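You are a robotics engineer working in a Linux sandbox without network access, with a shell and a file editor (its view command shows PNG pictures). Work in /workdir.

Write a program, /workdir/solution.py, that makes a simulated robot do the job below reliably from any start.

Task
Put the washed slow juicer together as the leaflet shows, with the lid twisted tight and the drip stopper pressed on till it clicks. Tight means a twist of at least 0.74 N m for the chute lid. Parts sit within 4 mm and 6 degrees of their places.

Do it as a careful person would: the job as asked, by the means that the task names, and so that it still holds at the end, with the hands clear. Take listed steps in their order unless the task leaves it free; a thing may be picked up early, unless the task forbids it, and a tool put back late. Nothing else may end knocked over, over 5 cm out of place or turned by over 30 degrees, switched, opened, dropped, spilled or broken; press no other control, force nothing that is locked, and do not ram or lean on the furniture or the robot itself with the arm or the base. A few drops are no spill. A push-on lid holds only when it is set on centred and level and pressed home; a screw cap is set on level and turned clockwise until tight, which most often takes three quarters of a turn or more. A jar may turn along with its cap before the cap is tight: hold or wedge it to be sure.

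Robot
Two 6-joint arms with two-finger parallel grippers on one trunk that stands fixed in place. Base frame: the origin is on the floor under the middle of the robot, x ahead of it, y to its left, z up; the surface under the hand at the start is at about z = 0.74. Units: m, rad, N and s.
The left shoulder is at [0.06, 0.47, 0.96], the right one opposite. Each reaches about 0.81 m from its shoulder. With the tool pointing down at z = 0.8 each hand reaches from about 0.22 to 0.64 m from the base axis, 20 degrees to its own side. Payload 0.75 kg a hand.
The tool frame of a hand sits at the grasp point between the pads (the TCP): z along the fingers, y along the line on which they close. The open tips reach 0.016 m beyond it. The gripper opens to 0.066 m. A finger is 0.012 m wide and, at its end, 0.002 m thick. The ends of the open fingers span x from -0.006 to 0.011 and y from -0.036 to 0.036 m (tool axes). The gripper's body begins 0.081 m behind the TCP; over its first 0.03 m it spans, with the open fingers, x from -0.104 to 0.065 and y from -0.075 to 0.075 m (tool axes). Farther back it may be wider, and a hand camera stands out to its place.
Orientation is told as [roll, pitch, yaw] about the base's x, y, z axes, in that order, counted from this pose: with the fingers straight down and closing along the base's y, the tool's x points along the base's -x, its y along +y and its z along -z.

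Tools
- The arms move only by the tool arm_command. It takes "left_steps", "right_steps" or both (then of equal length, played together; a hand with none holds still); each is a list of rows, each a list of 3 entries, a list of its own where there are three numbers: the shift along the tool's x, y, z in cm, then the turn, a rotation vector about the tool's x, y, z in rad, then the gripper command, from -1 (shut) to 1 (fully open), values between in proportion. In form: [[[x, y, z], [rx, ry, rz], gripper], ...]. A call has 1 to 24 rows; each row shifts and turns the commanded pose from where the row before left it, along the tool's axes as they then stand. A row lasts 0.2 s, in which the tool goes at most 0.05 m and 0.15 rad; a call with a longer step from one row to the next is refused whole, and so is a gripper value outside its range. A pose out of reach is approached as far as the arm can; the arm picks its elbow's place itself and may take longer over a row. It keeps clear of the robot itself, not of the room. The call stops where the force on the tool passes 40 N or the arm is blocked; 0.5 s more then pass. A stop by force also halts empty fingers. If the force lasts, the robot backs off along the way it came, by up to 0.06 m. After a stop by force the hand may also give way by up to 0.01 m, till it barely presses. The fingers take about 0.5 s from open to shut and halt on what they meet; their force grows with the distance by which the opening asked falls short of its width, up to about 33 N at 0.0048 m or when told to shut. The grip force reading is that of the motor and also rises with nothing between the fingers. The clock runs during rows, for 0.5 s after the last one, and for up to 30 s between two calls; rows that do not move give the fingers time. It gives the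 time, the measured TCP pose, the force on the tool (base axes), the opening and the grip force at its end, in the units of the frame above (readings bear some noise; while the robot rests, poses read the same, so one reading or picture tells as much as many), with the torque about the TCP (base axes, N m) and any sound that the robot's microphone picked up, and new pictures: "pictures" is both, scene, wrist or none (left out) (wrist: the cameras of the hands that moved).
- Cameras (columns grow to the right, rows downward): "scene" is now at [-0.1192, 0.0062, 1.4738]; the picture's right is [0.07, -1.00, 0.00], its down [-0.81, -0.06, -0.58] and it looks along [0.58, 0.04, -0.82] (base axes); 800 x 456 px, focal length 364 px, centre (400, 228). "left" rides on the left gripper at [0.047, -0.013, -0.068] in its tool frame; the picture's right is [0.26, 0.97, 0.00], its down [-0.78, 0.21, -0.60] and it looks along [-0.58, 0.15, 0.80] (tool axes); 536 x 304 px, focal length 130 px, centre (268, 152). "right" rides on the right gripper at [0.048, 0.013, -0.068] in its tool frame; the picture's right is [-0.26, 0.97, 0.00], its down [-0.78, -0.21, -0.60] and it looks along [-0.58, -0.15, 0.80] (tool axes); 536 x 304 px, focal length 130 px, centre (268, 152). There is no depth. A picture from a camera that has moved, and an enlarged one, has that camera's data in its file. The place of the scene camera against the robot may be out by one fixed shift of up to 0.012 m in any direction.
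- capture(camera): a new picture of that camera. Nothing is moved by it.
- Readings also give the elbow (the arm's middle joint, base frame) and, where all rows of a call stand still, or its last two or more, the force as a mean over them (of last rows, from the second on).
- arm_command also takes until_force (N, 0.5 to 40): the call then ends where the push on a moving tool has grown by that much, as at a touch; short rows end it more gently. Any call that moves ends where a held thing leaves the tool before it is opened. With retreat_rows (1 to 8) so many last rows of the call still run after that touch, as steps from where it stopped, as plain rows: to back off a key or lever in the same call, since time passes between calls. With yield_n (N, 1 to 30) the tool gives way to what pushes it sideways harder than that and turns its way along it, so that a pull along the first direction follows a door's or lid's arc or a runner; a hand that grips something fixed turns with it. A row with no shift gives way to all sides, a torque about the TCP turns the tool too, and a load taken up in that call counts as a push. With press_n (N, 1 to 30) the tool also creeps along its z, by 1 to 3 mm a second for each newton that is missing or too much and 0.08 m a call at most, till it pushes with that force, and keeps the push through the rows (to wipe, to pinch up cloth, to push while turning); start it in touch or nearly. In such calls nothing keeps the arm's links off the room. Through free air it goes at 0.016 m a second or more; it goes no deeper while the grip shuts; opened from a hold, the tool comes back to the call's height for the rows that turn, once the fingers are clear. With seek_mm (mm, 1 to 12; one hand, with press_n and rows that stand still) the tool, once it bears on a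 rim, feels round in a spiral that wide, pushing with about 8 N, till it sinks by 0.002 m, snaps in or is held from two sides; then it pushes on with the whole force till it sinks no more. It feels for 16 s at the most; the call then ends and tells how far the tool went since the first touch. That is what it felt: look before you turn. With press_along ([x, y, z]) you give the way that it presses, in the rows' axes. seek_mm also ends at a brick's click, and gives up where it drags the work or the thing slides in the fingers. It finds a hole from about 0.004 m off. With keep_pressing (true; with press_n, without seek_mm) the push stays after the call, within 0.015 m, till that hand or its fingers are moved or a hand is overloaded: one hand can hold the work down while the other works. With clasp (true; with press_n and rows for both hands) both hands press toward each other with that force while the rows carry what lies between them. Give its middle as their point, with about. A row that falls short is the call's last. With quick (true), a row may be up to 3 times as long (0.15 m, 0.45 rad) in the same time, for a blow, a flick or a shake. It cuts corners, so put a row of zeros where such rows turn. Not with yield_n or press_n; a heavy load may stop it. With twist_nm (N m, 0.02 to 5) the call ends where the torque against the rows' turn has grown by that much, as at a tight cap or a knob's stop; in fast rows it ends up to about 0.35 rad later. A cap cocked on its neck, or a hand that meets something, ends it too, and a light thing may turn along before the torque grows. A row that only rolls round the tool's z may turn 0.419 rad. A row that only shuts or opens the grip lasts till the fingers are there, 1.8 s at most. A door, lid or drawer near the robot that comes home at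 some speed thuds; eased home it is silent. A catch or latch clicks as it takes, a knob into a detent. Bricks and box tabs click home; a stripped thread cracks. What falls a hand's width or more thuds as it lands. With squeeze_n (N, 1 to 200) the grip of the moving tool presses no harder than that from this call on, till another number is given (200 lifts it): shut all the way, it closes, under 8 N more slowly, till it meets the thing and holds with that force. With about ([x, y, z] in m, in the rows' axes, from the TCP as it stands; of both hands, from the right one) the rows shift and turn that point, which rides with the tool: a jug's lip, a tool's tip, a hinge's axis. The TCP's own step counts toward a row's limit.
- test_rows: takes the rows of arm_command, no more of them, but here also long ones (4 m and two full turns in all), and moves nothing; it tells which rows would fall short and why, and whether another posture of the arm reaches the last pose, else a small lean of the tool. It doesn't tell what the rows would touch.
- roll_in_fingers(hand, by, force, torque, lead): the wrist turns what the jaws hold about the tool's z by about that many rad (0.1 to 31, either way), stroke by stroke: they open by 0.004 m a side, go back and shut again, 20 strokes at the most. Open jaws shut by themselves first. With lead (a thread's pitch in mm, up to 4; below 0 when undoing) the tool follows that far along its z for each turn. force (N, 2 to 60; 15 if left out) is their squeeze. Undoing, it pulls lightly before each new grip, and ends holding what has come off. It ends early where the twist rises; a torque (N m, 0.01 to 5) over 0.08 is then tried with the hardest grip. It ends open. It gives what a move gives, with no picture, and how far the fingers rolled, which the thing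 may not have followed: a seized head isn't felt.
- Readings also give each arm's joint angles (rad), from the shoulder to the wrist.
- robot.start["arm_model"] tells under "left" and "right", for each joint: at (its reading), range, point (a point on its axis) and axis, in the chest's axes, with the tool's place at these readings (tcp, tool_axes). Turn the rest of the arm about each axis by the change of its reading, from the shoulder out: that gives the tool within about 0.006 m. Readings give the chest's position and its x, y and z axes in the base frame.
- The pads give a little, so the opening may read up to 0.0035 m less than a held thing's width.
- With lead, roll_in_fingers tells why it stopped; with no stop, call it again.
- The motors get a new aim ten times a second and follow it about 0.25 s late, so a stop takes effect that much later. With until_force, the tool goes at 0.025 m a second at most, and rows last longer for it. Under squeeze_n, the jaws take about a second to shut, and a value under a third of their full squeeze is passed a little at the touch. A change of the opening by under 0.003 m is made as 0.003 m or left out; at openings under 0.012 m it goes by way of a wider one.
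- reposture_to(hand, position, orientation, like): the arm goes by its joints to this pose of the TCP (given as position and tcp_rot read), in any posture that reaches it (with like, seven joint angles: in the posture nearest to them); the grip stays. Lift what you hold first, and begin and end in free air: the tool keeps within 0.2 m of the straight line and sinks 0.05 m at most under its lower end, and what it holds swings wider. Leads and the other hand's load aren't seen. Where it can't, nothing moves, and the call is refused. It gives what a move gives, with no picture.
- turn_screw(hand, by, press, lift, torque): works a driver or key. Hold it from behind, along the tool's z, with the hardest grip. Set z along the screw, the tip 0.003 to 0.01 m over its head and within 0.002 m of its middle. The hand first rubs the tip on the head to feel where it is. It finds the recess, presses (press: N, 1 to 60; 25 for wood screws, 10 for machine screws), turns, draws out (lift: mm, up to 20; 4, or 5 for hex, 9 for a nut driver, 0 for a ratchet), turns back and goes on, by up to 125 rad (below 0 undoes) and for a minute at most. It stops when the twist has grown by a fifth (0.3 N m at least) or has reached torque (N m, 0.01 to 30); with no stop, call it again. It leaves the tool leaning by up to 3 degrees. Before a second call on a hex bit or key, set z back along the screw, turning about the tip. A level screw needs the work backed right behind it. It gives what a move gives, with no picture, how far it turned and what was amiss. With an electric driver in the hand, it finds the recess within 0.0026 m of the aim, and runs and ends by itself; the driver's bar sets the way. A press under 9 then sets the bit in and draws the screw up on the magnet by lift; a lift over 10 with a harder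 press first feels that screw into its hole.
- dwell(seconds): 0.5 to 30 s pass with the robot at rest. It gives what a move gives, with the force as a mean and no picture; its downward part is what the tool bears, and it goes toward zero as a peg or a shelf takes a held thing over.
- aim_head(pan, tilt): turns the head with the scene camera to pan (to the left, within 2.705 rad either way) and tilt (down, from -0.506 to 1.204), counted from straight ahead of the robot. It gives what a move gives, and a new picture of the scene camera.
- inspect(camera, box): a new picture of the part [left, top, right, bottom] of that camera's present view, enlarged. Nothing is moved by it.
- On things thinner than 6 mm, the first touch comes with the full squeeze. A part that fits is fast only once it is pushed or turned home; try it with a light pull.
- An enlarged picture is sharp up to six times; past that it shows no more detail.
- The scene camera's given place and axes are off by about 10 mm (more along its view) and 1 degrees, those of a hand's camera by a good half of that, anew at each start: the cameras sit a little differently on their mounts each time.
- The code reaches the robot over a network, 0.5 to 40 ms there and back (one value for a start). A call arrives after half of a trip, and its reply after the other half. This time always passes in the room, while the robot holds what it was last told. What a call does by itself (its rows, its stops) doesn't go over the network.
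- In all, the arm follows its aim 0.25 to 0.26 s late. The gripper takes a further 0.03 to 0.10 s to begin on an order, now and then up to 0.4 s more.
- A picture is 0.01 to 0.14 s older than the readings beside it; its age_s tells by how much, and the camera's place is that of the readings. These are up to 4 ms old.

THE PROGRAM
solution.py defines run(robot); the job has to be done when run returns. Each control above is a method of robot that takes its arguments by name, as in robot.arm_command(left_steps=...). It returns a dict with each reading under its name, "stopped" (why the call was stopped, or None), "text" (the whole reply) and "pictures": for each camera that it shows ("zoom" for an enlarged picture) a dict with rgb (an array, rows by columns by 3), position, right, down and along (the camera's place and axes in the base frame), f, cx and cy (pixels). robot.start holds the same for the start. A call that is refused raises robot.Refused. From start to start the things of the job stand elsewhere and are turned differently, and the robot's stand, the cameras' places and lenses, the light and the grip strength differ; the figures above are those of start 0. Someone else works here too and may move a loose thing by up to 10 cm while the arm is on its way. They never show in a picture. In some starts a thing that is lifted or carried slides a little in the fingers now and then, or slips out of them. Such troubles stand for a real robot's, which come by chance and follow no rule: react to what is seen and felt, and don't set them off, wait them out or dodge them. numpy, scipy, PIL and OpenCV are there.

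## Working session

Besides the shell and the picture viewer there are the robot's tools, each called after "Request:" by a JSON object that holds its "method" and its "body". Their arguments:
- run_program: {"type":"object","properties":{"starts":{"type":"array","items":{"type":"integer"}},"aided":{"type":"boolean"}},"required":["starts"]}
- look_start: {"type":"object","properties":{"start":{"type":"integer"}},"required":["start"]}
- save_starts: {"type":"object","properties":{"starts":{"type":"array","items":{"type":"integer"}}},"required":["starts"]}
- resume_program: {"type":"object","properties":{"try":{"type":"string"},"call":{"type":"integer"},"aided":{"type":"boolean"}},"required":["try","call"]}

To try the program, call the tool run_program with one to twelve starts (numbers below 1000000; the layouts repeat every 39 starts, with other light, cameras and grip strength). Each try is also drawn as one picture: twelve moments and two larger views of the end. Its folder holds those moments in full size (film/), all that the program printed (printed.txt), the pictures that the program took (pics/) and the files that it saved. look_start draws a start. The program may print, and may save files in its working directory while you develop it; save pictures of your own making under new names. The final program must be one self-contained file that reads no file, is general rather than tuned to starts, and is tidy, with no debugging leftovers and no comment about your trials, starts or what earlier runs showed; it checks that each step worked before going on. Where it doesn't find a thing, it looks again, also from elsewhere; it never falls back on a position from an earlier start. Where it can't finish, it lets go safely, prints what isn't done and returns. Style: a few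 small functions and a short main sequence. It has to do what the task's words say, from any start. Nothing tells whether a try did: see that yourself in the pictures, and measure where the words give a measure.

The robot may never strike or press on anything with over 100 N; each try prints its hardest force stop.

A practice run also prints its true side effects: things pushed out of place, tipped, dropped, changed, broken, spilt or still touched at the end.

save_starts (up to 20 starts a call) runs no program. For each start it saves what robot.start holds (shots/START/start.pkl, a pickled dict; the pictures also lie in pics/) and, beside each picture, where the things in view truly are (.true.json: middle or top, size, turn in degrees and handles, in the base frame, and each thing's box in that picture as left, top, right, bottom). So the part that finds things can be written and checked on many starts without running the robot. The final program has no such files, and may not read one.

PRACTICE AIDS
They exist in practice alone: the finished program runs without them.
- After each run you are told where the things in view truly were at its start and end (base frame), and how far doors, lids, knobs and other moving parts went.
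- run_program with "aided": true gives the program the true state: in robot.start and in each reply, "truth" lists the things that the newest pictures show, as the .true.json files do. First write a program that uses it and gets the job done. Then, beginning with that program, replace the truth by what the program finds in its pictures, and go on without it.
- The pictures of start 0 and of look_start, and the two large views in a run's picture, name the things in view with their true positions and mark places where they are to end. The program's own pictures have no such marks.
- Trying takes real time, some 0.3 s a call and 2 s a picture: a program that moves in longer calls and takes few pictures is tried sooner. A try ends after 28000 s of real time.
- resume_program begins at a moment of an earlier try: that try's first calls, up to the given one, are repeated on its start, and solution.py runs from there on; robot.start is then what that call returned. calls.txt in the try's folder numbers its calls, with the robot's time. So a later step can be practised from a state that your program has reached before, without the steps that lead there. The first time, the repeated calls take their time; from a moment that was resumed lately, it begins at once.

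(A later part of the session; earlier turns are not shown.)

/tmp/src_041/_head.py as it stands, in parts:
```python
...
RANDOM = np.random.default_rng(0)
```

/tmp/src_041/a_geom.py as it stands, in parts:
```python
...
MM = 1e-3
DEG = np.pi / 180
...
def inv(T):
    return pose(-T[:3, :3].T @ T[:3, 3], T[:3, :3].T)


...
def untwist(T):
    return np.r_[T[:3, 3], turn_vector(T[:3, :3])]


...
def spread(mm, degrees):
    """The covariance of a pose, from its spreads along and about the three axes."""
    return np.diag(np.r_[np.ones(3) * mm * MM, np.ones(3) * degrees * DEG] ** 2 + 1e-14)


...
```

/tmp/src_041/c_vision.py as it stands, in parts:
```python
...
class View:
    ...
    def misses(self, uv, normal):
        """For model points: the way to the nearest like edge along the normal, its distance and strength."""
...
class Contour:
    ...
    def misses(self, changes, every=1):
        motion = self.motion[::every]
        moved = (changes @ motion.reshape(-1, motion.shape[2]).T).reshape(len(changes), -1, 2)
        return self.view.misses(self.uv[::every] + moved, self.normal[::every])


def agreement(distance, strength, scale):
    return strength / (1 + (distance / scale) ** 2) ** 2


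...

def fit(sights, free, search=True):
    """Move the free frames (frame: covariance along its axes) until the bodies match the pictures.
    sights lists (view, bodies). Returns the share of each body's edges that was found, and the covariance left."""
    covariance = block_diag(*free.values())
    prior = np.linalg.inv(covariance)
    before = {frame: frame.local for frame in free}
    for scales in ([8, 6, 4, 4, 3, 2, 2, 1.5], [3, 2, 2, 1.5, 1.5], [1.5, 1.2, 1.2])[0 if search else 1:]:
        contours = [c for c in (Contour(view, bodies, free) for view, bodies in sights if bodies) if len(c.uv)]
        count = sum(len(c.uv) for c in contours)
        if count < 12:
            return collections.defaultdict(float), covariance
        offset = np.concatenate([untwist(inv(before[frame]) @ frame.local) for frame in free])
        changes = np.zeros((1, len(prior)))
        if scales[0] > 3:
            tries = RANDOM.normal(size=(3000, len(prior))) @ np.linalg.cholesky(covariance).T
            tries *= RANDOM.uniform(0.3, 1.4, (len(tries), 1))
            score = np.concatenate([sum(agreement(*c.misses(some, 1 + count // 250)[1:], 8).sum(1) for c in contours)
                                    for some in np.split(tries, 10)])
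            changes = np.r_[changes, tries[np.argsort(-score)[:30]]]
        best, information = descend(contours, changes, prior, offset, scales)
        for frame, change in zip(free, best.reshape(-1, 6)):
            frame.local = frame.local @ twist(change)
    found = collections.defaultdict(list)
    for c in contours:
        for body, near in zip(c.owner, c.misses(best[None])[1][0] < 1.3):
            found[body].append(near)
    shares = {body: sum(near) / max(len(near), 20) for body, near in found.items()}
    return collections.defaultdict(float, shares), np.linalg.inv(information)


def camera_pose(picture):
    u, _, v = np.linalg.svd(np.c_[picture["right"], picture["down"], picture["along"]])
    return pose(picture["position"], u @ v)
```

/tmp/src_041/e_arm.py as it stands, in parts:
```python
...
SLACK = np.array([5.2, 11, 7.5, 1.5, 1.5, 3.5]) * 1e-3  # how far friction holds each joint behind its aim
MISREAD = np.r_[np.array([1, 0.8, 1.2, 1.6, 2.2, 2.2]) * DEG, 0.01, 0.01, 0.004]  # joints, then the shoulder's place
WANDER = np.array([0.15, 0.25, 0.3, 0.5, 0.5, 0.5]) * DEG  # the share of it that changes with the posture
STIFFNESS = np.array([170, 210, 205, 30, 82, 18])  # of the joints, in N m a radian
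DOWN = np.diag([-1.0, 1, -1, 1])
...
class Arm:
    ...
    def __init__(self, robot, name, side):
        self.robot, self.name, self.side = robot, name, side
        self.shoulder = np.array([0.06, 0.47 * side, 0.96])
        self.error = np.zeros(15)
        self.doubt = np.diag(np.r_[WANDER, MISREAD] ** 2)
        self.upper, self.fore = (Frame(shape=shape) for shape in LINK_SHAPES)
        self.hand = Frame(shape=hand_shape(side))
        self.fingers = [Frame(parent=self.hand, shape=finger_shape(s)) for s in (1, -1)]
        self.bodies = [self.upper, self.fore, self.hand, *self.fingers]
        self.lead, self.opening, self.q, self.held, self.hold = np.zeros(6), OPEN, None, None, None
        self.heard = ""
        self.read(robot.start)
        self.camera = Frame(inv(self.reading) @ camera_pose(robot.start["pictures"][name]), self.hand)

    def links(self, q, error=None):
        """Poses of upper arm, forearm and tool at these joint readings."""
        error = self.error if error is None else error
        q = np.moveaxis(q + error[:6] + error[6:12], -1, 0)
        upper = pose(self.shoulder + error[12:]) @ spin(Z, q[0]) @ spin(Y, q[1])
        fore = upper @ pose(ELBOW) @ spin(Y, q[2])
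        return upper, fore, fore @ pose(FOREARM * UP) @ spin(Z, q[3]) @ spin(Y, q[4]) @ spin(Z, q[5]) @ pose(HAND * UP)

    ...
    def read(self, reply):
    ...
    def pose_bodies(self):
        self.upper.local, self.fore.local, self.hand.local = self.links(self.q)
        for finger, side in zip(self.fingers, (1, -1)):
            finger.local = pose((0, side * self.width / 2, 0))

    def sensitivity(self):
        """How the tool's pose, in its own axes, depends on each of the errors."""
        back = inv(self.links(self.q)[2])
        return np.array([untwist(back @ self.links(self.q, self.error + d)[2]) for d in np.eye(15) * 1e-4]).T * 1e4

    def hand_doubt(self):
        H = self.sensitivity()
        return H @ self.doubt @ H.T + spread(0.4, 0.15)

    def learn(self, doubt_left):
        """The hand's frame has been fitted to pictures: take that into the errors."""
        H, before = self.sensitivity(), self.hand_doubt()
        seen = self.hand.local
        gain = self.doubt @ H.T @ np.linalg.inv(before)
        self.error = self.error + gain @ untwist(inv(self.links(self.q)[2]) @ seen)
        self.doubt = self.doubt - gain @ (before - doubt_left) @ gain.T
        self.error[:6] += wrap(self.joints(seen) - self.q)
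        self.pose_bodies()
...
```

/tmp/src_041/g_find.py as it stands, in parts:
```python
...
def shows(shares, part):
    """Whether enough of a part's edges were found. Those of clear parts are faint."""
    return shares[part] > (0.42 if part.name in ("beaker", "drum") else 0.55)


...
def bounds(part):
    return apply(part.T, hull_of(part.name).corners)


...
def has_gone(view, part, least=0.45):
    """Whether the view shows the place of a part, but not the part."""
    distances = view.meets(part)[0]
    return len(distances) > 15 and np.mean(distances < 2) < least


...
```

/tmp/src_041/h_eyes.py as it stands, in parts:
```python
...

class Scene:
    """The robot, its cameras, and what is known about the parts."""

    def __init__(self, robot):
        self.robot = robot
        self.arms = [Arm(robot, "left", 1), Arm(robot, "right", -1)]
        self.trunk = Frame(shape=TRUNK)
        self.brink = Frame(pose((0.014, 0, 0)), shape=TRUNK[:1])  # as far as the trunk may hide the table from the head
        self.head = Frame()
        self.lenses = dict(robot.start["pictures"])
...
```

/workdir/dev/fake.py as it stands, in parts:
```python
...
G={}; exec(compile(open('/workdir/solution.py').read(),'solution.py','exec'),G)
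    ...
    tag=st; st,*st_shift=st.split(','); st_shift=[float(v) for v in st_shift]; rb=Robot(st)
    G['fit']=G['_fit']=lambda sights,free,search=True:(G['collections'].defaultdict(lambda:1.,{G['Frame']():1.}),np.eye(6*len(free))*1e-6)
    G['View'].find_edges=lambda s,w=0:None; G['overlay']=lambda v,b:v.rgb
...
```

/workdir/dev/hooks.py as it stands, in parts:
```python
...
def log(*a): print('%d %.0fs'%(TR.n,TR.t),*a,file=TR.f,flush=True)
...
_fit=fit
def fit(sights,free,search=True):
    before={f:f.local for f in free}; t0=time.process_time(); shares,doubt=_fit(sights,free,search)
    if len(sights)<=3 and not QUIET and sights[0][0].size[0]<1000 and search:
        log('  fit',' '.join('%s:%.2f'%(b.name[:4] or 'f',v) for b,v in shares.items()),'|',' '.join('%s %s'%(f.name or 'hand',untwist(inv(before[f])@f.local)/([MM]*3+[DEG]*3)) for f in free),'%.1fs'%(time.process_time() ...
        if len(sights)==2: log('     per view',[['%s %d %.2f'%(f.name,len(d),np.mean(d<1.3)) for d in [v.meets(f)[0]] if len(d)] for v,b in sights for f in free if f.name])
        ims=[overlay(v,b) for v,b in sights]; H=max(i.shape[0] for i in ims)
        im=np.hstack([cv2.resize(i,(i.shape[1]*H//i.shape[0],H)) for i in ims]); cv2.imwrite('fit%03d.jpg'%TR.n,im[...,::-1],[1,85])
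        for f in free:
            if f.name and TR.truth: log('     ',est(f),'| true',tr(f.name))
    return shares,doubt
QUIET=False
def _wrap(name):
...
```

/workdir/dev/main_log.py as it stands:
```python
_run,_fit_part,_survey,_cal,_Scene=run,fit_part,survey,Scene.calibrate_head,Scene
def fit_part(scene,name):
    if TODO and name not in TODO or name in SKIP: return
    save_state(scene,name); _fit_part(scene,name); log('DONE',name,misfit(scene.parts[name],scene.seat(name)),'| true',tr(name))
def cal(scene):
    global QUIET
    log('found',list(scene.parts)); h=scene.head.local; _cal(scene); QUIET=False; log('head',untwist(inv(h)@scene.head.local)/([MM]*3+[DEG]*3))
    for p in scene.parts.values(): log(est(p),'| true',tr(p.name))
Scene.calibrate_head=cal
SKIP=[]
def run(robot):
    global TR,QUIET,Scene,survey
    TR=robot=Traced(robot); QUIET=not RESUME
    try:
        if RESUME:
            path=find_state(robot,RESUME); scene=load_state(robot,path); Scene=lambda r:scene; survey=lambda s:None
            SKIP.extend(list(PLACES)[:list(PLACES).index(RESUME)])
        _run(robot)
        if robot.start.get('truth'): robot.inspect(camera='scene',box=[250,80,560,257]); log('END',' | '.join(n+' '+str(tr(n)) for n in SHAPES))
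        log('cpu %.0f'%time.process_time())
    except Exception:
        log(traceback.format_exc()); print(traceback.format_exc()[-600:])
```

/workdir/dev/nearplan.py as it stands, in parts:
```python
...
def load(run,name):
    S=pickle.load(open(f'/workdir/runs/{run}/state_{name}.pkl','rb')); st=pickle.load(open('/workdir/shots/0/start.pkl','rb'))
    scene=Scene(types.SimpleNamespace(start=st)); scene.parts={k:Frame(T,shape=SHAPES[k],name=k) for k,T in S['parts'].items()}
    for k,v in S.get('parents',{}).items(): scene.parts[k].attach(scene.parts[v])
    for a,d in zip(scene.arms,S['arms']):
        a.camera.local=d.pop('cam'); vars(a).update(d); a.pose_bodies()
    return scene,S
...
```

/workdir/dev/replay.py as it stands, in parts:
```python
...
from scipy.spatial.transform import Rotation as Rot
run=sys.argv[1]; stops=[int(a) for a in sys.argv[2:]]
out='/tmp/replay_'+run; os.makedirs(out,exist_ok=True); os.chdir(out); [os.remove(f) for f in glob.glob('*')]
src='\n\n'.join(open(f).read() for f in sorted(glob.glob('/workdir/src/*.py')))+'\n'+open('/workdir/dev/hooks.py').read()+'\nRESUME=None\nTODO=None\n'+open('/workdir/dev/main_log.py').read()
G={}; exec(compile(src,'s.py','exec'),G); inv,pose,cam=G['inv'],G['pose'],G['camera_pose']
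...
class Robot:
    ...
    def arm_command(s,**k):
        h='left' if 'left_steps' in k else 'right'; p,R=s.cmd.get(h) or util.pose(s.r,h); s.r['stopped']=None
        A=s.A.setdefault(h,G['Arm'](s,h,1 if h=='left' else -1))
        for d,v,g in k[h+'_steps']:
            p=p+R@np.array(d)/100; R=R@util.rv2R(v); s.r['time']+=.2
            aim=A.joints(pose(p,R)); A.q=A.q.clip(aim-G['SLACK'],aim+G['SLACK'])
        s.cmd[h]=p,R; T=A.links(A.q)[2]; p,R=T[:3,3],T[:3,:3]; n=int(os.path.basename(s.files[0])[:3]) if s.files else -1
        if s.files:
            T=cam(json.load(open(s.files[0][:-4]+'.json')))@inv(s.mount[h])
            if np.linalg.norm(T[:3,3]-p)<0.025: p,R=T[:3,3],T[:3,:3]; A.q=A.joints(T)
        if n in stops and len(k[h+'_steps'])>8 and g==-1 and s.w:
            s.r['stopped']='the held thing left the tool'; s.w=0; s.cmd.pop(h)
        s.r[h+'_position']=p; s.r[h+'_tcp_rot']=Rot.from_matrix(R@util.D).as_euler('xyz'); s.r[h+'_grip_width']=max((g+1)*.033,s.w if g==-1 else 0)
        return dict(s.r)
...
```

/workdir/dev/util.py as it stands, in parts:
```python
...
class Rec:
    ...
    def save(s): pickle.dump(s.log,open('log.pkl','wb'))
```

```bash
cd /workdir; python3 -c "
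from PIL import Image
fs=['runs/042_start25/fit056.jpg','runs/042_start25/fit064.jpg','runs/042_start25/mount_right.jpg']
ims=[Image.open(f) for f in fs]; W=max(i.width for i in ims); im=Image.new('RGB',(W,sum(i.height for i in ims))); y=0
for i in ims: im.paste(i,(0,y)); y+=i.height
im.save('view/a.jpg',quality=90); print(im.size)"; cat /tmp/r29.txt | tail -2; cut -c1-200 /tmp/replay_041_start29/log.txt | grep -v "glide\|trim" | sed -n '/STATE beaker/,$p' | grep -v "^  " | head -70
```

```text
(1123, 1216)
84 30s STATE beaker {'arm_command': '32:0s', 'aim_head': '1:0s', 'inspectscene': '36:1s', 'inspectleft': '3:0s', 'inspectright': '12:0s'} cpu 43 mem 234060
84 30s - clear_hands  0.0s
87 30s   fit base:0.93 | base [ 0.   0.1  0.   0.   0.  -0.1] 0.2s
87 30s - take_stock beaker misfit [296.6 -12.2   0. ] | true None | base base 465.1 -43.7 z0.0 t0.0 y-110 true None 1.5s
87 30s PLAN beaker right lean 34 flip 0 pinch 0 cost 5.0 drop 0 1.0s
87 30s - plan_part  1.1s
88 33s   travel r miss 8
88 33s    picture 094
90 33s   fit lid:0.88 push:0.79 beak:0.82 | hand [ 0.4 -0.5 -0.9  0.1 -0.  -0.1] beaker [ 0.1 -0.1  0.2 -0.   0.  -0. ] 0.3s
90 33s      per view [['beaker 292 0.85'], ['beaker 83 0.73']]
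90 33s    picture 096
```

View /workdir/view/a.jpg

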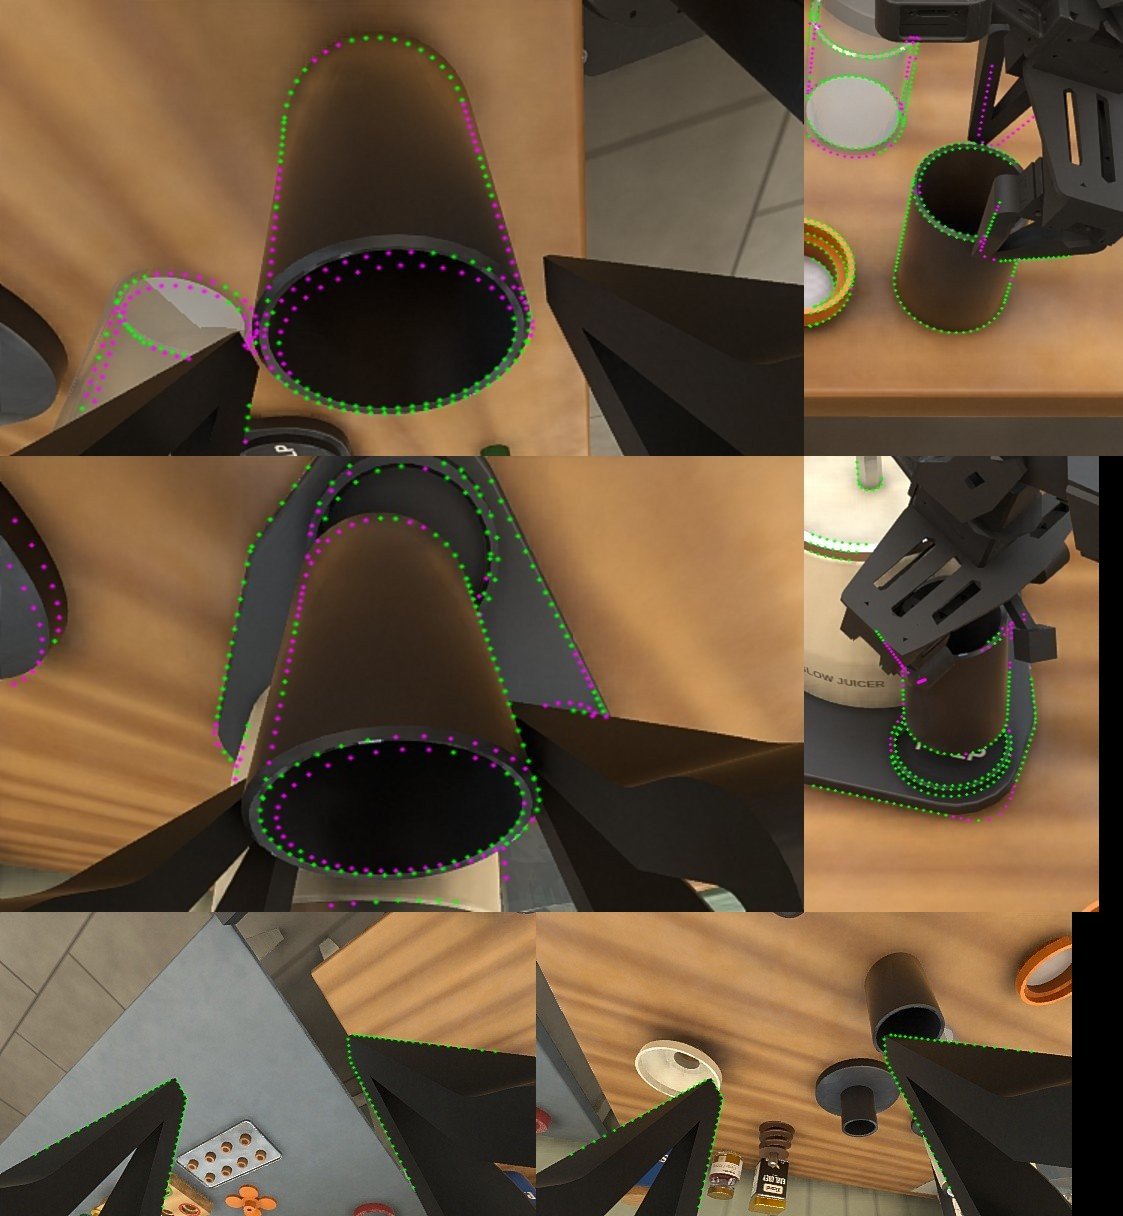

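```bash
cd /workdir; export OMP_NUM_THREADS=1 OPENBLAS_NUM_THREADS=1; cat > /tmp/p1.py <<'EOF'
_look=Scene.look
def look(self,arm,part=None,doubts=(),seat=None):
    global fit
    f0=fit
    def f(sights,free,search=True):
        b={k:k.local for k in free}
        log('hand sd',np.sqrt(np.diag(free[arm.hand]))/([MM]*3+[DEG]*3))
        for extra in [(4,1.5),(4,1.5),(8,3),(8,3)]:
            fr=dict(free); fr[arm.hand]=free[arm.hand]+spread(*extra); log('extra',extra); f0(sights,fr)
            for k in b: k.local=b[k]
        log('plain'); return f0(sights,free)
    fit=f
    try: return _look(self,arm,part,doubts,seat)
    finally:
        fit=f0
        if part: raise SystemExit
Scene.look=look
EOF
PATCH=/tmp/p1.py python3 dev/replay.py 041_start25 84 2>&1 | tail -1; cut -c1-200 /tmp/replay_041_start25/log.txt | sed -n '/mount left/,$p' | grep "fit\|per view\|extra\|plain\|hand sd\|mount" | grep -v "view \[\]";  cut -c1-200 /tmp/replay_041_start29/log.txt | grep -v "glide\|trim" | sed -n '/STATE beaker/,$p' | grep -v "^  " | sed -n 12,60p
```

```text
25 8s mount left [-1.1 -0.8 10.   0.2 -0.4 -0.2]
27 8s hand sd [15.2 12.5  8.4  1.3  2.7  2.7]
27 8s extra (4, 1.5)
27 8s   fit stop:0.60 bask:0.86 cage:0.65 siev:0.76 base:0.72 seal:0.94 drum:0.52 f:0.90 | hand [ 6.8  5.3 -1.7 -1.6  0.3  3.5] 0.4s
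27 8s extra (4, 1.5)
27 8s   fit stop:0.60 bask:0.86 cage:0.65 siev:0.76 base:0.72 seal:0.94 drum:0.52 f:0.90 | hand [ 6.8  5.3 -1.7 -1.6  0.3  3.5] 0.4s
27 8s extra (8, 3)
27 8s   fit stop:0.60 bask:0.86 cage:0.65 siev:0.76 base:0.72 seal:0.94 drum:0.52 f:0.90 | hand [ 6.8  5.3 -1.7 -1.6  0.3  3.5] 0.4s
27 8s extra (8, 3)
27 8s   fit stop:0.60 bask:0.86 cage:0.65 siev:0.76 base:0.72 seal:0.94 drum:0.52 f:0.90 | hand [ 6.8  5.3 -1.7 -1.6  0.3  3.5] 0.4s
27 8s plain
27 8s   fit stop:0.60 bask:0.86 cage:0.65 siev:0.76 base:0.72 seal:0.94 drum:0.52 f:0.90 | hand [ 6.8  5.4 -1.7 -1.6  0.3  3.5] 0.3s
31 12s mount right [ 2.2  0.5 -3.4  0.4 -0.1  0. ]
33 12s hand sd [15.2 12.5  8.4  1.3  2.7  2.7]
33 12s extra (4, 1.5)
33 12s   fit stop:0.05 pot:0.61 push:0.16 hopp:0.74 siev:0.62 lid:0.91 base:0.71 beak:0.10 auge:0.49 f:0.22 | hand [-4.1 -5.4  0.1  3.2  2.6 -7.1] 0.4s
33 12s extra (4, 1.5)
33 12s   fit stop:0.00 pot:0.89 push:0.40 hopp:0.77 siev:0.81 lid:0.91 base:0.71 beak:0.10 auge:0.51 f:0.54 | hand [ 0.3  1.6  3.   4.3  1.7 -6.6] 0.3s
33 12s extra (8, 3)
33 12s   fit stop:0.10 pot:0.89 push:0.73 hopp:0.72 siev:0.87 lid:0.89 base:0.75 beak:0.10 auge:0.46 f:0.88 | hand [-0.9  3.8  3.7  4.7  1.9 -6.5] 0.3s
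33 12s extra (8, 3)
33 12s   fit stop:0.10 pot:0.89 push:0.73 hopp:0.72 siev:0.87 lid:0.89 base:0.75 beak:0.10 auge:0.46 f:0.88 | hand [-0.9  3.8  3.7  4.7  1.9 -6.5] 0.4s
33 12s plain
33 12s   fit stop:0.00 pot:0.72 push:0.69 hopp:0.32 siev:0.49 lid:0.88 base:0.60 beak:0.10 auge:0.27 f:0.46 | hand [ 1.  -2.1  8.7  2.1  1.3 -4.8] 0.3s
37 14s   fit base:0.91 | base [0.  0.2 0.  0.  0.  0. ] 0.2s
37 14s - take_stock pot misfit [229.6 -12.2   0. ] | true None | base base 557.5 75.4 z-0.0 t0.0 y-105 true None 1.3s
40 17s hand sd [3.7 3.5 2.7 0.8 0.7 0.9]
40 17s extra (4, 1.5)
40 17s   fit pot:0.97 siev:0.74 lid:0.98 beak:0.81 f:0.78 f:0.95 | hand [-6.8 11.4  1.9 -0.   3.  -2.8] pot [-0.3  0.1  0.3  0.   0.   0. ] 0.3s
40 17s      per view [['pot 200 0.97'], ['pot 162 0.96']]
40 17s extra (4, 1.5)
40 17s   fit pot:0.97 siev:0.80 lid:0.98 beak:0.81 f:0.73 f:0.85 | hand [-6.8 11.4  1.9 -0.1  2.9 -2.8] pot [-0.3  0.1  0.3  0.   0.   0. ] 0.3s
40 17s      per view [['pot 200 0.97'], ['pot 162 0.96']]
40 17s extra (8, 3)
40 17s   fit pot:0.97 siev:0.74 lid:0.98 beak:0.81 f:0.80 f:1.00 | hand [-6.9 11.5  1.9 -0.   3.  -2.8] pot [-0.3  0.1  0.4 -0.   0.   0. ] 0.4s
40 17s      per view [['pot 200 0.97'], ['pot 162 0.96']]
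40 17s extra (8, 3)
40 17s   fit pot:0.97 siev:0.74 lid:0.98 beak:0.81 f:0.76 f:0.95 | hand [-6.9 11.5  1.9 -0.   3.  -2.8] pot [-0.3  0.1  0.4 -0.   0.   0. ] 0.3s
40 17s      per view [['pot 200 0.97'], ['pot 162 0.96']]
40 17s plain
40 17s   fit pot:0.83 siev:0.46 lid:0.82 beak:0.76 f:0.80 f:0.41 | hand [-5.9 10.2  3.1 -0.7  1.4 -2.2] pot [ 0.  -0.1 -0.   0.   0.   0. ] 0.3s
40 17s      per view [['pot 204 0.74'], ['pot 164 0.95']]
92 33s   fit lid:0.89 push:0.80 beak:0.82 | hand [ 0.3 -0.6  0.2  0.1 -0.1  0. ] beaker [-0.1  0.1  0.1 -0.   0.  -0. ] 0.4s
92 33s      per view [['beaker 290 0.84'], ['beaker 80 0.72']]
98 35s - grasp w55.4 g0.0 0.0s
99 36s    picture 102
101 36s   fit lid:0.76 push:0.64 beak:0.71 | hand [ 0.3  0.1  0.2 -0.1 -0.1  0. ] beaker [-3.5  2.6 -0.2  0.4  0.7 -0. ] 0.4s
101 36s      per view [['beaker 336 0.75'], ['beaker 65 0.52']]
101 36s - pick_up  2.9s
102 40s TROUBLE in set_down Stopped the right arm was stopped: the held thing left the tool
103 40s - lose beaker 0.0s
106 46s   travel r miss 0
106 46s - clear_hands  0.2s
109 46s   fit base:0.92 | base [-0.   0.1  0.   0.   0.  -0. ] 0.2s
110 46s   fit  | beaker [0. 0. 0. 0. 0. 0.] 0.0s
111 46s - trace beaker ['0.89 beaker 430.8 -170.3 z28.5 t85.3 y147', '0.84 beaker 430.9 -170.0 z33.2 t95.6 y-36', '0.62 beaker 421.4 -171.1 z83.8 t169.8 y179', '0.33 beaker 421.2 -171.7 z-0.0 t0.0 y-0
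111 46s TROUBLE in choose AssertionError ('out of step at', '/workdir/runs/041_start29/pics/119_zoom.png')
111 46s Traceback (most recent call last):
AssertionError: ('out of step at', '/workdir/runs/041_start29/pics/119_zoom.png')
```

```bash
cd /workdir; python3 - <<'EOF'
import glob,pickle,numpy as np
np.set_printoptions(precision=1,suppress=True,linewidth=150)
E={}
for f in sorted(glob.glob('runs/*/state_pusher.pkl')):
    S=pickle.load(open(f,'rb')); st=f.split('/')[1].split('start')[1]
    for k,a in enumerate(S['arms']):
        if len(a['error'])==15: E[st,k]=np.r_[np.degrees(a['error'][6:12]),a['error'][12:]*1e3]
A=np.array(list(E.values())); print(len(A)); print('mean',A.mean(0)); print('sd',A.std(0)); print('max',np.abs(A).max(0))
S=pickle.load(open('runs/042_start25/state_beaker.pkl','rb')); print([np.degrees(a['error'][6:12]) for a in S['arms']])
EOF
grep -h -A1 "mount left\|mount right" runs/03[0-4]*/log.txt | grep "fit" | sed 's/.*| hand//' | tr -d '[]' | awk '{for(i=1;i<=6;i++){s[i]+=$i*$i; if($i*$i>m[i])m[i]=$i*$i};n++}END{for(i=1;i<=6;i++)printf "%.1f(%.1f) ",sqrt(s[i]/n),sqrt(m[i]); print n}'
```

```text
138
mean [-0.1  0.   0.   0.1  0.4  0.2  1.4  1.3 -0.1]
sd [ 0.9  0.2  0.3  2.2  1.3  2.1 11.   9.   1. ]
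max [ 2.7  0.5  0.9  5.2  4.   6.2 33.  25.5  6.2]
[array([-0.1, -0.1,  0.2,  2. ,  0.2,  1.9]), array([ 2.3,  0.2, -0.5, -4.8,  1.8,  0.2])]
8.9(17.7) 10.8(19.9) 4.2(7.7) 1.4(3.0) 1.5(3.7) 2.2(4.0) 20
```

```bash
cd /workdir; export OMP_NUM_THREADS=1 OPENBLAS_NUM_THREADS=1; cp -r src /tmp/src_042; python3 - <<'EOF'
import re
def sub(f,a,b):
    s=open(f).read(); assert s.count(a)==1,(f,a,s.count(a)); open(f,'w').write(s.replace(a,b))
sub('src/e_arm.py',"np.array([1, 0.8, 1.2, 1.6, 2.2, 2.2])","np.array([1, 0.8, 1.2, 2.5, 2.2, 2.5])")
sub('src/e_arm.py',"STIFFNESS = np.array","UNKNOWN = np.diag(np.r_[WANDER, MISREAD] ** 2)\nSTIFFNESS = np.array")
sub('src/e_arm.py',"""        self.error = np.zeros(15)
        self.doubt = np.diag(np.r_[WANDER, MISREAD] ** 2)
""","""        self.error, self.doubt = np.zeros(15), UNKNOWN
""")
sub('src/c_vision.py',"""    sights lists (view, bodies). Returns the share of each body's edges that was found, and the covariance left.\"\"\"""",
"""    sights lists (view, bodies). Returns the share of each body's edges that was found, that of all edges, and the
    covariance left.\"\"\"""")
sub('src/c_vision.py',"return collections.defaultdict(float), covariance","return collections.defaultdict(float), 0, covariance")
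sub('src/c_vision.py',"return collections.defaultdict(float, shares), np.linalg.inv(information)","return collections.defaultdict(float, shares), sum(map(sum, found.values())) / count, np.linalg.inv(information)")
sub('src/c_vision.py',"    before = {frame: frame.local for frame in free}\n","    before = poses_of(free)\n")
sub('src/h_eyes.py',"""            before = {frame: frame.local for frame in free}
            shares, left = fit(sights, {arm.hand: arm.hand_doubt(), **free})
            seen = any(shows(shares, body) for body in ([part] if part else list(shares)))
            if seen and not (part and has_gone(wrist, part, 0.25)):
                arm.learn(left[:6, :6])
                return shares
            for frame, local in before.items():
                frame.local = local
            arm.pose_bodies()
            arm.doubt[:6, :6] += np.diag(2 * WANDER) ** 2
        return None
""","""            before = poses_of([arm.hand, *free])
            shares, doubt, left = fit_hand(arm, sights, free)
            seen = any(shows(shares, body) for body in ([part] if part else list(shares)))
            if seen and not (part and has_gone(wrist, part, 0.25)):
                arm.learn(doubt, left[:6, :6])
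                return shares
            restore(before)
            arm.doubt = arm.doubt + np.diag(np.r_[2 * WANDER, np.zeros(9)] ** 2)
        return None
""")
sub('src/h_eyes.py',"""        before = {frame: frame.local for frame in free}
        view = self.view(None, np.concatenate([bounds(body) for body in free]))
        seen = shows(fit([(view, list(free))], free)[0], part)
        for frame in () if seen else free:
            frame.local = before[frame]
        return seen
""","""        before, view = poses_of(free), self.view(None, np.concatenate([bounds(body) for body in free]))
        if not (seen := shows(fit([(view, list(free))], free)[0], part)):
            restore(before)
        return seen
""")
sub('src/h_eyes.py',"""class Scene:
""","""def fit_hand(arm, sights, free):
    \"\"\"Fit a hand along with the free frames. What was learnt of its arm is doubted anew if that fits clearly better.
    Returns the shares of edges found, the doubt that was allowed and the covariance left.\"\"\"
    before, fits = poses_of([arm.hand, *free]), []
    for doubt, margin in ((arm.doubt, 0.1), (arm.doubt + UNKNOWN, 0)):
        restore(before)
        shares, met, left = fit(sights, {arm.hand: arm.hand_doubt(doubt), **free})
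        fits.append((met + margin, poses_of(before), shares, doubt, left))
        if met > 0.8:
            break
    _, poses, *result = max(fits, key=lambda entry: entry[0])
    restore(poses)
    return result


class Scene:
""")
sub('src/e_arm.py',"""    def hand_doubt(self):
        H = self.sensitivity()
        return H @ self.doubt @ H.T + spread(0.4, 0.15)

    def learn(self, doubt_left):
        \"\"\"The hand's frame has been fitted to pictures: take that into the errors.\"\"\"
        H, before = self.sensitivity(), self.hand_doubt()
        seen = self.hand.local
        gain = self.doubt @ H.T @ np.linalg.inv(before)
        self.error = self.error + gain @ untwist(inv(self.links(self.q)[2]) @ seen)
        self.doubt = self.doubt - gain @ (before - doubt_left) @ gain.T
""","""    def hand_doubt(self, doubt):
        H = self.sensitivity()
        return H @ doubt @ H.T + spread(0.4, 0.15)

    def learn(self, doubt, doubt_left):
        \"\"\"The hand's frame has been fitted to pictures: take that into the errors.\"\"\"
        before, seen = self.hand_doubt(doubt), self.hand.local
        gain = doubt @ self.sensitivity().T @ np.linalg.inv(before)
        self.error = self.error + gain @ untwist(inv(self.links(self.q)[2]) @ seen)
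        self.doubt = doubt - gain @ (before - doubt_left) @ gain.T
""")
sub('dev/hooks.py',"shares,doubt=_fit(sights,free,search)","shares,met,doubt=_fit(sights,free,search)")
sub('dev/hooks.py',"log('  fit',' '.join","log('  fit %.2f'%met,' '.join")
sub('dev/hooks.py',"    return shares,doubt\n","    return shares,met,doubt\n")
sub('dev/fake.py',"{G['Frame']():1.}),np.eye","{G['Frame']():1.}),1.,np.eye")
EOF
grep -n "hand_doubt\|\.doubt\|learn(" src/*.py; sed -n '/^class Frame/,$p' src/a_geom.py src/b_shape.py | head -40; cat src/j_force.py
```

```text
src/e_arm.py:30:        self.error, self.doubt = np.zeros(15), UNKNOWN
src/e_arm.py:79:        self.doubt = self.doubt * np.outer(fade, fade) + np.diag(np.r_[(1 - keep ** 2) * WANDER ** 2, np.zeros(9)])
src/e_arm.py:92:    def hand_doubt(self, doubt):
src/e_arm.py:96:    def learn(self, doubt, doubt_left):
src/e_arm.py:98:        before, seen = self.hand_doubt(doubt), self.hand.local
src/e_arm.py:101:        self.doubt = doubt - gain @ (before - doubt_left) @ gain.T
src/h_eyes.py:12:    for doubt, margin in ((arm.doubt, 0.1), (arm.doubt + UNKNOWN, 0)):
src/h_eyes.py:14:        shares, met, left = fit(sights, {arm.hand: arm.hand_doubt(doubt), **free})
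src/h_eyes.py:98:                arm.learn(doubt, left[:6, :6])
src/h_eyes.py:101:            arm.doubt = arm.doubt + np.diag(np.r_[2 * WANDER, np.zeros(9)] ** 2)
class Frame:
    """A pose relative to a parent frame; it may carry a shape."""

    def __init__(self, local=np.eye(4), parent=None, shape=(), name=""):
        self.local, self.parent, self.shape, self.name = local.copy(), parent, shape, name

    @property
    def T(self):
        return self.parent.T @ self.local if self.parent else self.local

    @property
    def p(self):
        return self.T[:3, 3]

    def chain(self):
        return [self] + (self.parent.chain() if self.parent else [])

    def attach(self, parent):
        self.local, self.parent = (inv(parent.T) @ self.T if parent else self.T), parent
# ---------------------------------------------------------------- shapes

class Lathe:
    """A turned surface. Profile in mm as r, z; a third entry marks a corner that shows only in outline."""

    def __init__(self, profile, at=(0, 0), shown=True, clear=False):
        self.rz = np.array([v[:2] for v in profile], float) * MM
        self.sharp = [len(v) == 2 for v in profile]
        self.at, self.shown, self.clear = np.r_[at, 0] * MM, shown, clear

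    @functools.cache
    def surface(self, spacing):
        stops = [np.linspace(a, b, 1 + int(np.linalg.norm(b - a) / spacing), endpoint=False)
                 for a, b in zip(self.rz, self.rz[1:])]
        return np.concatenate([ring(r, z, spacing) for r, z in np.concatenate(stops + [self.rz[-1:]])]) + self.at

    def edges(self, eye, spacing):
        """Points and tangents of the rims and of the outlines as seen from eye."""
        eye = eye - self.at
        points, tangents = [], []
        if not self.shown:
# ---------------------------------------------------------------- pressing and twisting

# A stroke on the lid runs through so many poses of the sweep, up to a limit in N m. It counts as tight if it meets that
# limit, or if the fingers slip round against enough torque. Long strokes turn the lid home; a firmer one makes sure.
SWEEP = np.arange(24, -25, -6) * DEG
STROKES = [dict(length=9, limit=0.82, enough=1.1), dict(length=4, limit=1.1, enough=0.6)]


def press_stopper(scene):
    """Push straight down on the stopper, harder and harder, until it clicks. The drum gives a little under it."""
    stopper = scene.parts["stopper"]
    plan = plan_touch(scene.rooms(stopper), FINGERTIPS, apply(stopper.T, 16 * MM * UP))
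    arm = plan.arm
    arm.opening = 0
    over = reach_for(scene, plan, stopper, halted(plan.take[0], 6), 0.04)
    arm.glide(halted(over, -6), pace=0.2, touching=True)
    arm.heard = ""
    for newtons in (12, 17, 22, 28, 34):
        arm.bear_down(arm.joints(halted(over, -10)), newtons)
        if clicked := "snap" in arm.heard or "click" in arm.heard:
            break
    arm.bear_down(arm.joints(halted(over, -6)), 0)
    arm.glide(over, backed_off(over, arm.hold, 0.045), pace=0.3)
    arm.hold = None
    if not scene.look(arm, stopper, [SEATED]):
        scene.lose(stopper)
    if not clicked:
        raise Trouble("the stopper has not clicked")


def hangs(scene, part):
    """Whether a part is the seal, caught on the tip of the shaft."""
    aside, height, _ = misfit(part, scene.seat(part.name))
    return part.name == "seal" and aside < 12 and 4 < height < 45


def tamp_seal(scene):
    """The fingers do not reach a seal that hangs on the shaft. The auger nudges it down, and goes back to the table."""
    part, plan, seat, place = plan_part(scene, locate(scene, "auger"))
    if place is ON_TABLE:
        return move(scene, part, plan, seat, place)
    pick_up(scene, part, plan)
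    scene.lose(scene.parts["seal"])
    lower(scene, plan._replace(drop=max(plan.drop, 11)), seat, place)
    plan.arm.glide(aim(plan, seat, *place.halts[0]), pace=0.3)
    put_aside(scene, plan.arm)


def turn_lid(arm, lid, sweep, length, limit, enough):
    """One clockwise stroke. The fingertips bear on the lid, as the pads alone would slip. Says whether it is tight."""
    q = arm.joints(sweep[0])
    arm.opening = 56 * MM
    arm.bear_down(q, 7)
    grasp(arm, lid)
    arm.bear_down(q, 22)
    preload = arm.torque / 2  # the rest of the reading is friction
    try:
        arm.glide(*sweep[1:length], pace=0.45, touching=True, push=22, twist_nm=limit - preload)
    except Stopped:
        if "torque" not in arm.reply["stopped"]:
            raise
    tight = bool(arm.reply["stopped"]) or arm.torque > enough
    arm.relax()
    arm.set_opening(OPEN)
    return tight


def twist_lid(scene):
    """Turn the lid, stroke by stroke, until two strokes in a row find it tight."""
    lid = scene.parts["lid"]
    plan = plan_touch(scene.rooms(lid), CHUTE_FOOT, lid.p, SWEEP)
    arm, sweep, tight = plan.arm, shifted(plan.take, -lid.p), 0
    arm.opening = OPEN
    reach_for(scene, plan, lid, halted(plan.take[0], 4), 0.08)
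    for _ in range(14):
        tight = tight + 1 if turn_lid(arm, lid, shifted(sweep, lid.p), **STROKES[tight]) else 0
        if tight == 2:
            return let_go(arm, 0.08)
        over = halted(shifted(sweep, lid.p), 4)
        arm.glide(*over[np.abs(arm.joints(over) - arm.q).sum(1).argmin()::-1], pace=0.8)
        if not scene.look(arm, lid, [SEATED]) or not is_seated(scene, lid):
            raise Trouble("the lid does not sit level")
        arm.trim(halted(shifted(sweep[0], lid.p), 4), 1.2 * MM)
    raise Trouble("the lid does not get tight")
```

```bash
cd /workdir; export OMP_NUM_THREADS=1 OPENBLAS_NUM_THREADS=1; sed -n '/^def ring/,/^$/p;/^def shifted/,/^$/p;/^def twist/,/^$/p' src/a_geom.py src/b_shape.py; python3 - <<'EOF'
def sub(f,a,b):
    s=open(f).read(); assert s.count(a)==1,(f,a,s.count(a)); open(f,'w').write(s.replace(a,b))
sub('src/a_geom.py',"""(inv(parent.T) @ self.T if parent else self.T), parent
""","""(inv(parent.T) @ self.T if parent else self.T), parent


def poses_of(frames):
    return {frame: frame.local for frame in frames}


def restore(poses):
    for frame, local in poses.items():
        frame.local = local
""")
sub('dev/replay.py',"stops=[int(a) for a in sys.argv[2:]]","stops=dict(map(int,a.split(':')) for a in sys.argv[2:])")
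sub('dev/replay.py',"        A=s.A.setdefault","""        n=int(os.path.basename(s.files[0])[:3]) if s.files else -1
        stop=n in stops and len(k[h+'_steps'])>8 and k[h+'_steps'][0][2]==-1 and s.w
        if stop: k[h+'_steps']=k[h+'_steps'][:stops[n]]
        A=s.A.setdefault""")
sub('dev/replay.py',"if n in stops and len(k[h+'_steps'])>8 and g==-1 and s.w:","if stop:")
EOF
(python3 dev/replay.py 041_start29 111:8 > /tmp/r29.txt 2>&1 &) ; python3 dev/replay.py 041_start25 84:12 2>&1 | tail -1; cut -c1-200 /tmp/replay_041_start25/log.txt | grep -v "glide\|trim" | sed -n '/mount right/,$p' | grep -v "^  " ; sleep 25;  cut -c1-200 /tmp/replay_041_start29/log.txt | grep -v "glide\|trim" | sed -n '/lose beaker/,$p' | grep -v "^  " | head -30
```

```text
def twist(d):
    return pose(d[:3], turn(d[3:]))

def shifted(T, by):
    return pose(by) @ T

def ring(r, z, spacing):
    a = np.linspace(0, 2 * np.pi, max(12, int(2 * np.pi * r / spacing)), endpoint=False)
    return np.c_[r * np.cos(a), r * np.sin(a), np.full(len(a), z)]

Stopped: something holds the right arm back. Not done: pot, beaker, sieve, drum, stopper, seal, cage, basket, auger, lid, hopper, pusher.
31 12s mount right [ 2.2  0.5 -3.4  0.4 -0.1  0. ]
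31 12s    picture 037
33 12s   fit 0.78 stop:0.10 pot:0.89 push:0.76 hopp:0.77 siev:0.85 lid:0.89 base:0.75 beak:0.10 auge:0.46 f:0.88 | hand [-0.9  3.6  3.9  4.6  1.9 -6.5] 0.3s
33 12s      per view []
33 12s   fit 0.57 stop:0.00 pot:0.76 push:0.82 hopp:0.34 siev:0.25 lid:0.91 base:0.65 beak:0.10 auge:0.43 f:0.52 | hand [ 0.5 -0.6  6.7  3.   1.4 -5.6] 0.3s
33 12s      per view []
34 14s   travel r miss 2
34 14s STATE pot {'arm_command': '6:0s', 'aim_head': '1:0s', 'inspectscene': '21:0s', 'inspectleft': '3:0s', 'inspectright': '3:0s'} cpu 23 mem 216580
34 14s - clear_hands  0.0s
37 14s   fit 0.91 base:0.91 | base [0.  0.2 0.  0.  0.  0. ] 0.2s
37 14s - take_stock pot misfit [229.6 -12.2   0. ] | true None | base base 557.5 75.4 z-0.0 t0.0 y-105 true None 1.2s
37 14s PLAN pot right lean 22 flip 0 pinch 0 cost 1.0 drop 0 0.1s
37 14s - plan_part  0.2s
39 17s TROUBLE in pick_up Trouble something holds the right arm back
42 20s TROUBLE in clear_hands Trouble something holds the right arm back
44 25s TROUBLE in clear_hands Trouble something holds the right arm back
47 30s TROUBLE in clear_hands Trouble something holds the right arm back
47 30s cpu 25
103 38s - lose beaker 0.0s
106 43s   travel r miss 0
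106 43s - clear_hands  0.2s
109 43s   fit 0.92 base:0.92 | base [-0.   0.1  0.   0.   0.  -0. ] 0.2s
```

```bash
cd /workdir; export OMP_NUM_THREADS=1 OPENBLAS_NUM_THREADS=1; cut -c1-200 /tmp/replay_041_start29/log.txt | grep -v "glide\|trim" | sed -n '/lose beaker/,$p' | grep -v "^  " | sed -n 5,30p
cat > /tmp/p2.py <<'EOF'
import pickle
_fh=fit_hand; CASES=[]
def fit_hand(arm,sights,free):
    global QUIET
    if arm.name=='right':
        QUIET=True
        import inspect as I
        src=open('/workdir/src/c_vision.py').read(); src=src[src.index('def fit('):src.index('def camera_pose')]
        old=src[src.index("            tries = RANDOM.normal"):src.index("        best, information")]
        variants={'now':src}
        def cem(n,stages,keep=30): return src.replace(old,f"""            root, tries = np.linalg.cholesky(covariance).T, changes
            for width in {stages}:
                steps = RANDOM.normal(size=({n}, len(prior))) @ root * RANDOM.uniform(0.3, 1.4, ({n}, 1))
                tries = np.r_[tries, np.resize(tries, steps.shape) + width * steps]
                score = np.concatenate([sum(agreement(*c.misses(some, 1 + count // 250)[1:], 8).sum(1) for c in contours)
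                                    for some in np.array_split(tries, 10)])
                tries = tries[np.argsort(-score)[:{keep}]]
            changes = np.r_[changes, tries]
""")
        variants['cem2']=cem(1500,(1,.4)); variants['cem3']=cem(1000,(1,.5,.3)); variants['cem3w']=cem(1200,(1.2,.6,.3)); variants['cem4']=cem(1000,(1,.6,.4,.25))
        for nm,s in variants.items():
            exec(s.replace('def fit(','def fitv('),globals())
            for k in (1,2):
                b=poses_of([arm.hand,*free]); res=[]; t0=time.process_time()
                for _ in range(12): res.append(fitv(sights,{arm.hand:arm.hand_doubt(k*arm.doubt),**free})[1]); restore(b)
                print(nm,k,'%.2fs'%((time.process_time()-t0)/12),(np.sort(res)*100).astype(int),flush=True)
        raise SystemExit
    return _fh(arm,sights,free)
EOF
PATCH=/tmp/p2.py python3 dev/replay.py 041_start25 84:12 2>&1 | tail -12
```

```text
109 43s - trace beaker ['0.89 beaker 430.8 -170.3 z28.5 t85.3 y147', '0.84 beaker 430.9 -170.0 z33.2 t95.6 y-36', '0.62 beaker 421.4 -171.1 z83.8 t169.8 y179', '0.33 beaker 421.2 -171.7 z-0.0 t0.0 y-0
110 43s   fit 0.16 beak:0.16 | beaker [-2.4  0.3 -0.   0.  -0.   0. ] 0.1s
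110 43s   fit 0.54 beak:0.54 | beaker [ 2.  -0.1 -0.4  0.8 -0.8  0. ] 0.1s
110 43s   fit 0.59 beak:0.59 | beaker [-14.7  -4.4 -12.4  -0.7   1.6  -0. ] 0.1s
110 43s   fit 0.65 beak:0.65 | beaker [ 6.6  2.5 -8.1 -6.5 -0.  -0. ] 0.1s
110 43s   fit 0.60 beak:0.60 | beaker [ 5.7 15.4 -8.9 16.7 -0.8 -0. ] 0.1s
110 43s - choose beaker 419.7 -166.7 z49.0 t97.2 y-35 0.9s
111 43s   fit 0.60 beak:0.60 | beaker [-1.3 -0.3 -1.2 -0.   0.1 -0. ] 0.1s
111 43s - confirm True beaker 418.6 -166.2 z50.5 t97.3 y-35 0.3s
111 43s - take_stock beaker misfit [190.5  38.3  97.3] | true None | base base 465.1 -43.7 z0.0 t0.0 y-110 true None 13.8s
111 43s PLAN beaker right lean 76 flip 0 pinch 0 cost 6.7 drop 0 1.7s
111 43s - plan_part  1.8s
112 46s   travel r miss 5
112 46s    picture 119
114 46s   fit 0.61 pot:0.92 lid:0.99 base:0.68 beak:0.41 f:0.98 f:0.92 | hand [ 1.1 -0.8  0.4  0.3  0.2 -0.1] beaker [ 1.1  0.2  1.1  0.  -0.1 -0. ] 0.4s
114 46s      per view [['beaker 306 0.09'], ['beaker 475 0.61']]
114 46s   fit 0.61 pot:0.92 lid:0.99 base:0.68 beak:0.41 f:0.98 f:0.94 | hand [ 1.1 -0.8  0.4  0.3  0.2 -0.1] beaker [ 1.2  0.2  1.1  0.  -0.1  0. ] 0.4s
114 46s      per view [['beaker 306 0.09'], ['beaker 475 0.61']]
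114 46s   fit 0.61 pot:0.92 lid:0.99 base:0.68 beak:0.41 f:0.98 f:0.94 | hand [ 1.1 -0.8  0.4  0.3  0.2 -0.1] beaker [ 1.1  0.2  1.1  0.1 -0.1  0. ] 0.4s
114 46s      per view [['beaker 306 0.09'], ['beaker 475 0.61']]
114 46s   fit 0.60 pot:0.91 lid:0.99 base:0.68 beak:0.39 f:0.98 f:0.96 | hand [ 1.  -0.8  0.6  0.3  0.3 -0. ] beaker [ 0.2  0.   0.2 -0.  -0.  -0. ] 0.4s
114 46s      per view [['beaker 308 0.10'], ['beaker 472 0.59']]
114 46s   fit 0.60 pot:0.91 lid:0.99 base:0.68 beak:0.39 f:0.98 f:0.96 | hand [ 1.  -0.8  0.5  0.3  0.3 -0.1] beaker [ 0.3  0.   0.2 -0.  -0.1 -0. ] 0.4s
114 46s      per view [['beaker 306 0.09'], ['beaker 474 0.59']]
114 46s   fit 0.61 pot:0.92 lid:0.99 base:0.68 beak:0.40 f:0.98 f:0.94 | hand [ 1.1 -0.8  0.5  0.3  0.3 -0.1] beaker [ 1.3  0.3  1.2  0.1 -0.1  0. ] 0.5s
114 46s      per view [['beaker 306 0.08'], ['beaker 475 0.61']]
now 1 0.36s [53 54 54 60 67 67 67 67 67 68 77 78]
now 2 0.37s [67 67 68 68 68 69 76 77 77 77 77 78]
cem2 1 0.40s [67 67 67 67 67 67 67 67 77 77 77 77]
cem2 2 0.38s [68 76 76 77 77 77 77 77 77 77 77 77]
cem3 1 0.35s [67 67 67 67 67 67 67 77 77 77 77 78]
cem3 2 0.35s [68 77 77 77 77 77 77 77 77 77 77 77]
cem3w 1 0.39s [67 67 68 68 77 77 77 77 77 77 77 77]
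cem3w 2 0.40s [68 77 77 77 77 77 77 77 77 77 77 77]
cem4 1 0.38s [67 77 77 77 77 77 77 77 77 77 77 77]
cem4 2 0.40s [77 77 77 77 77 77 77 77 77 77 77 77]
```

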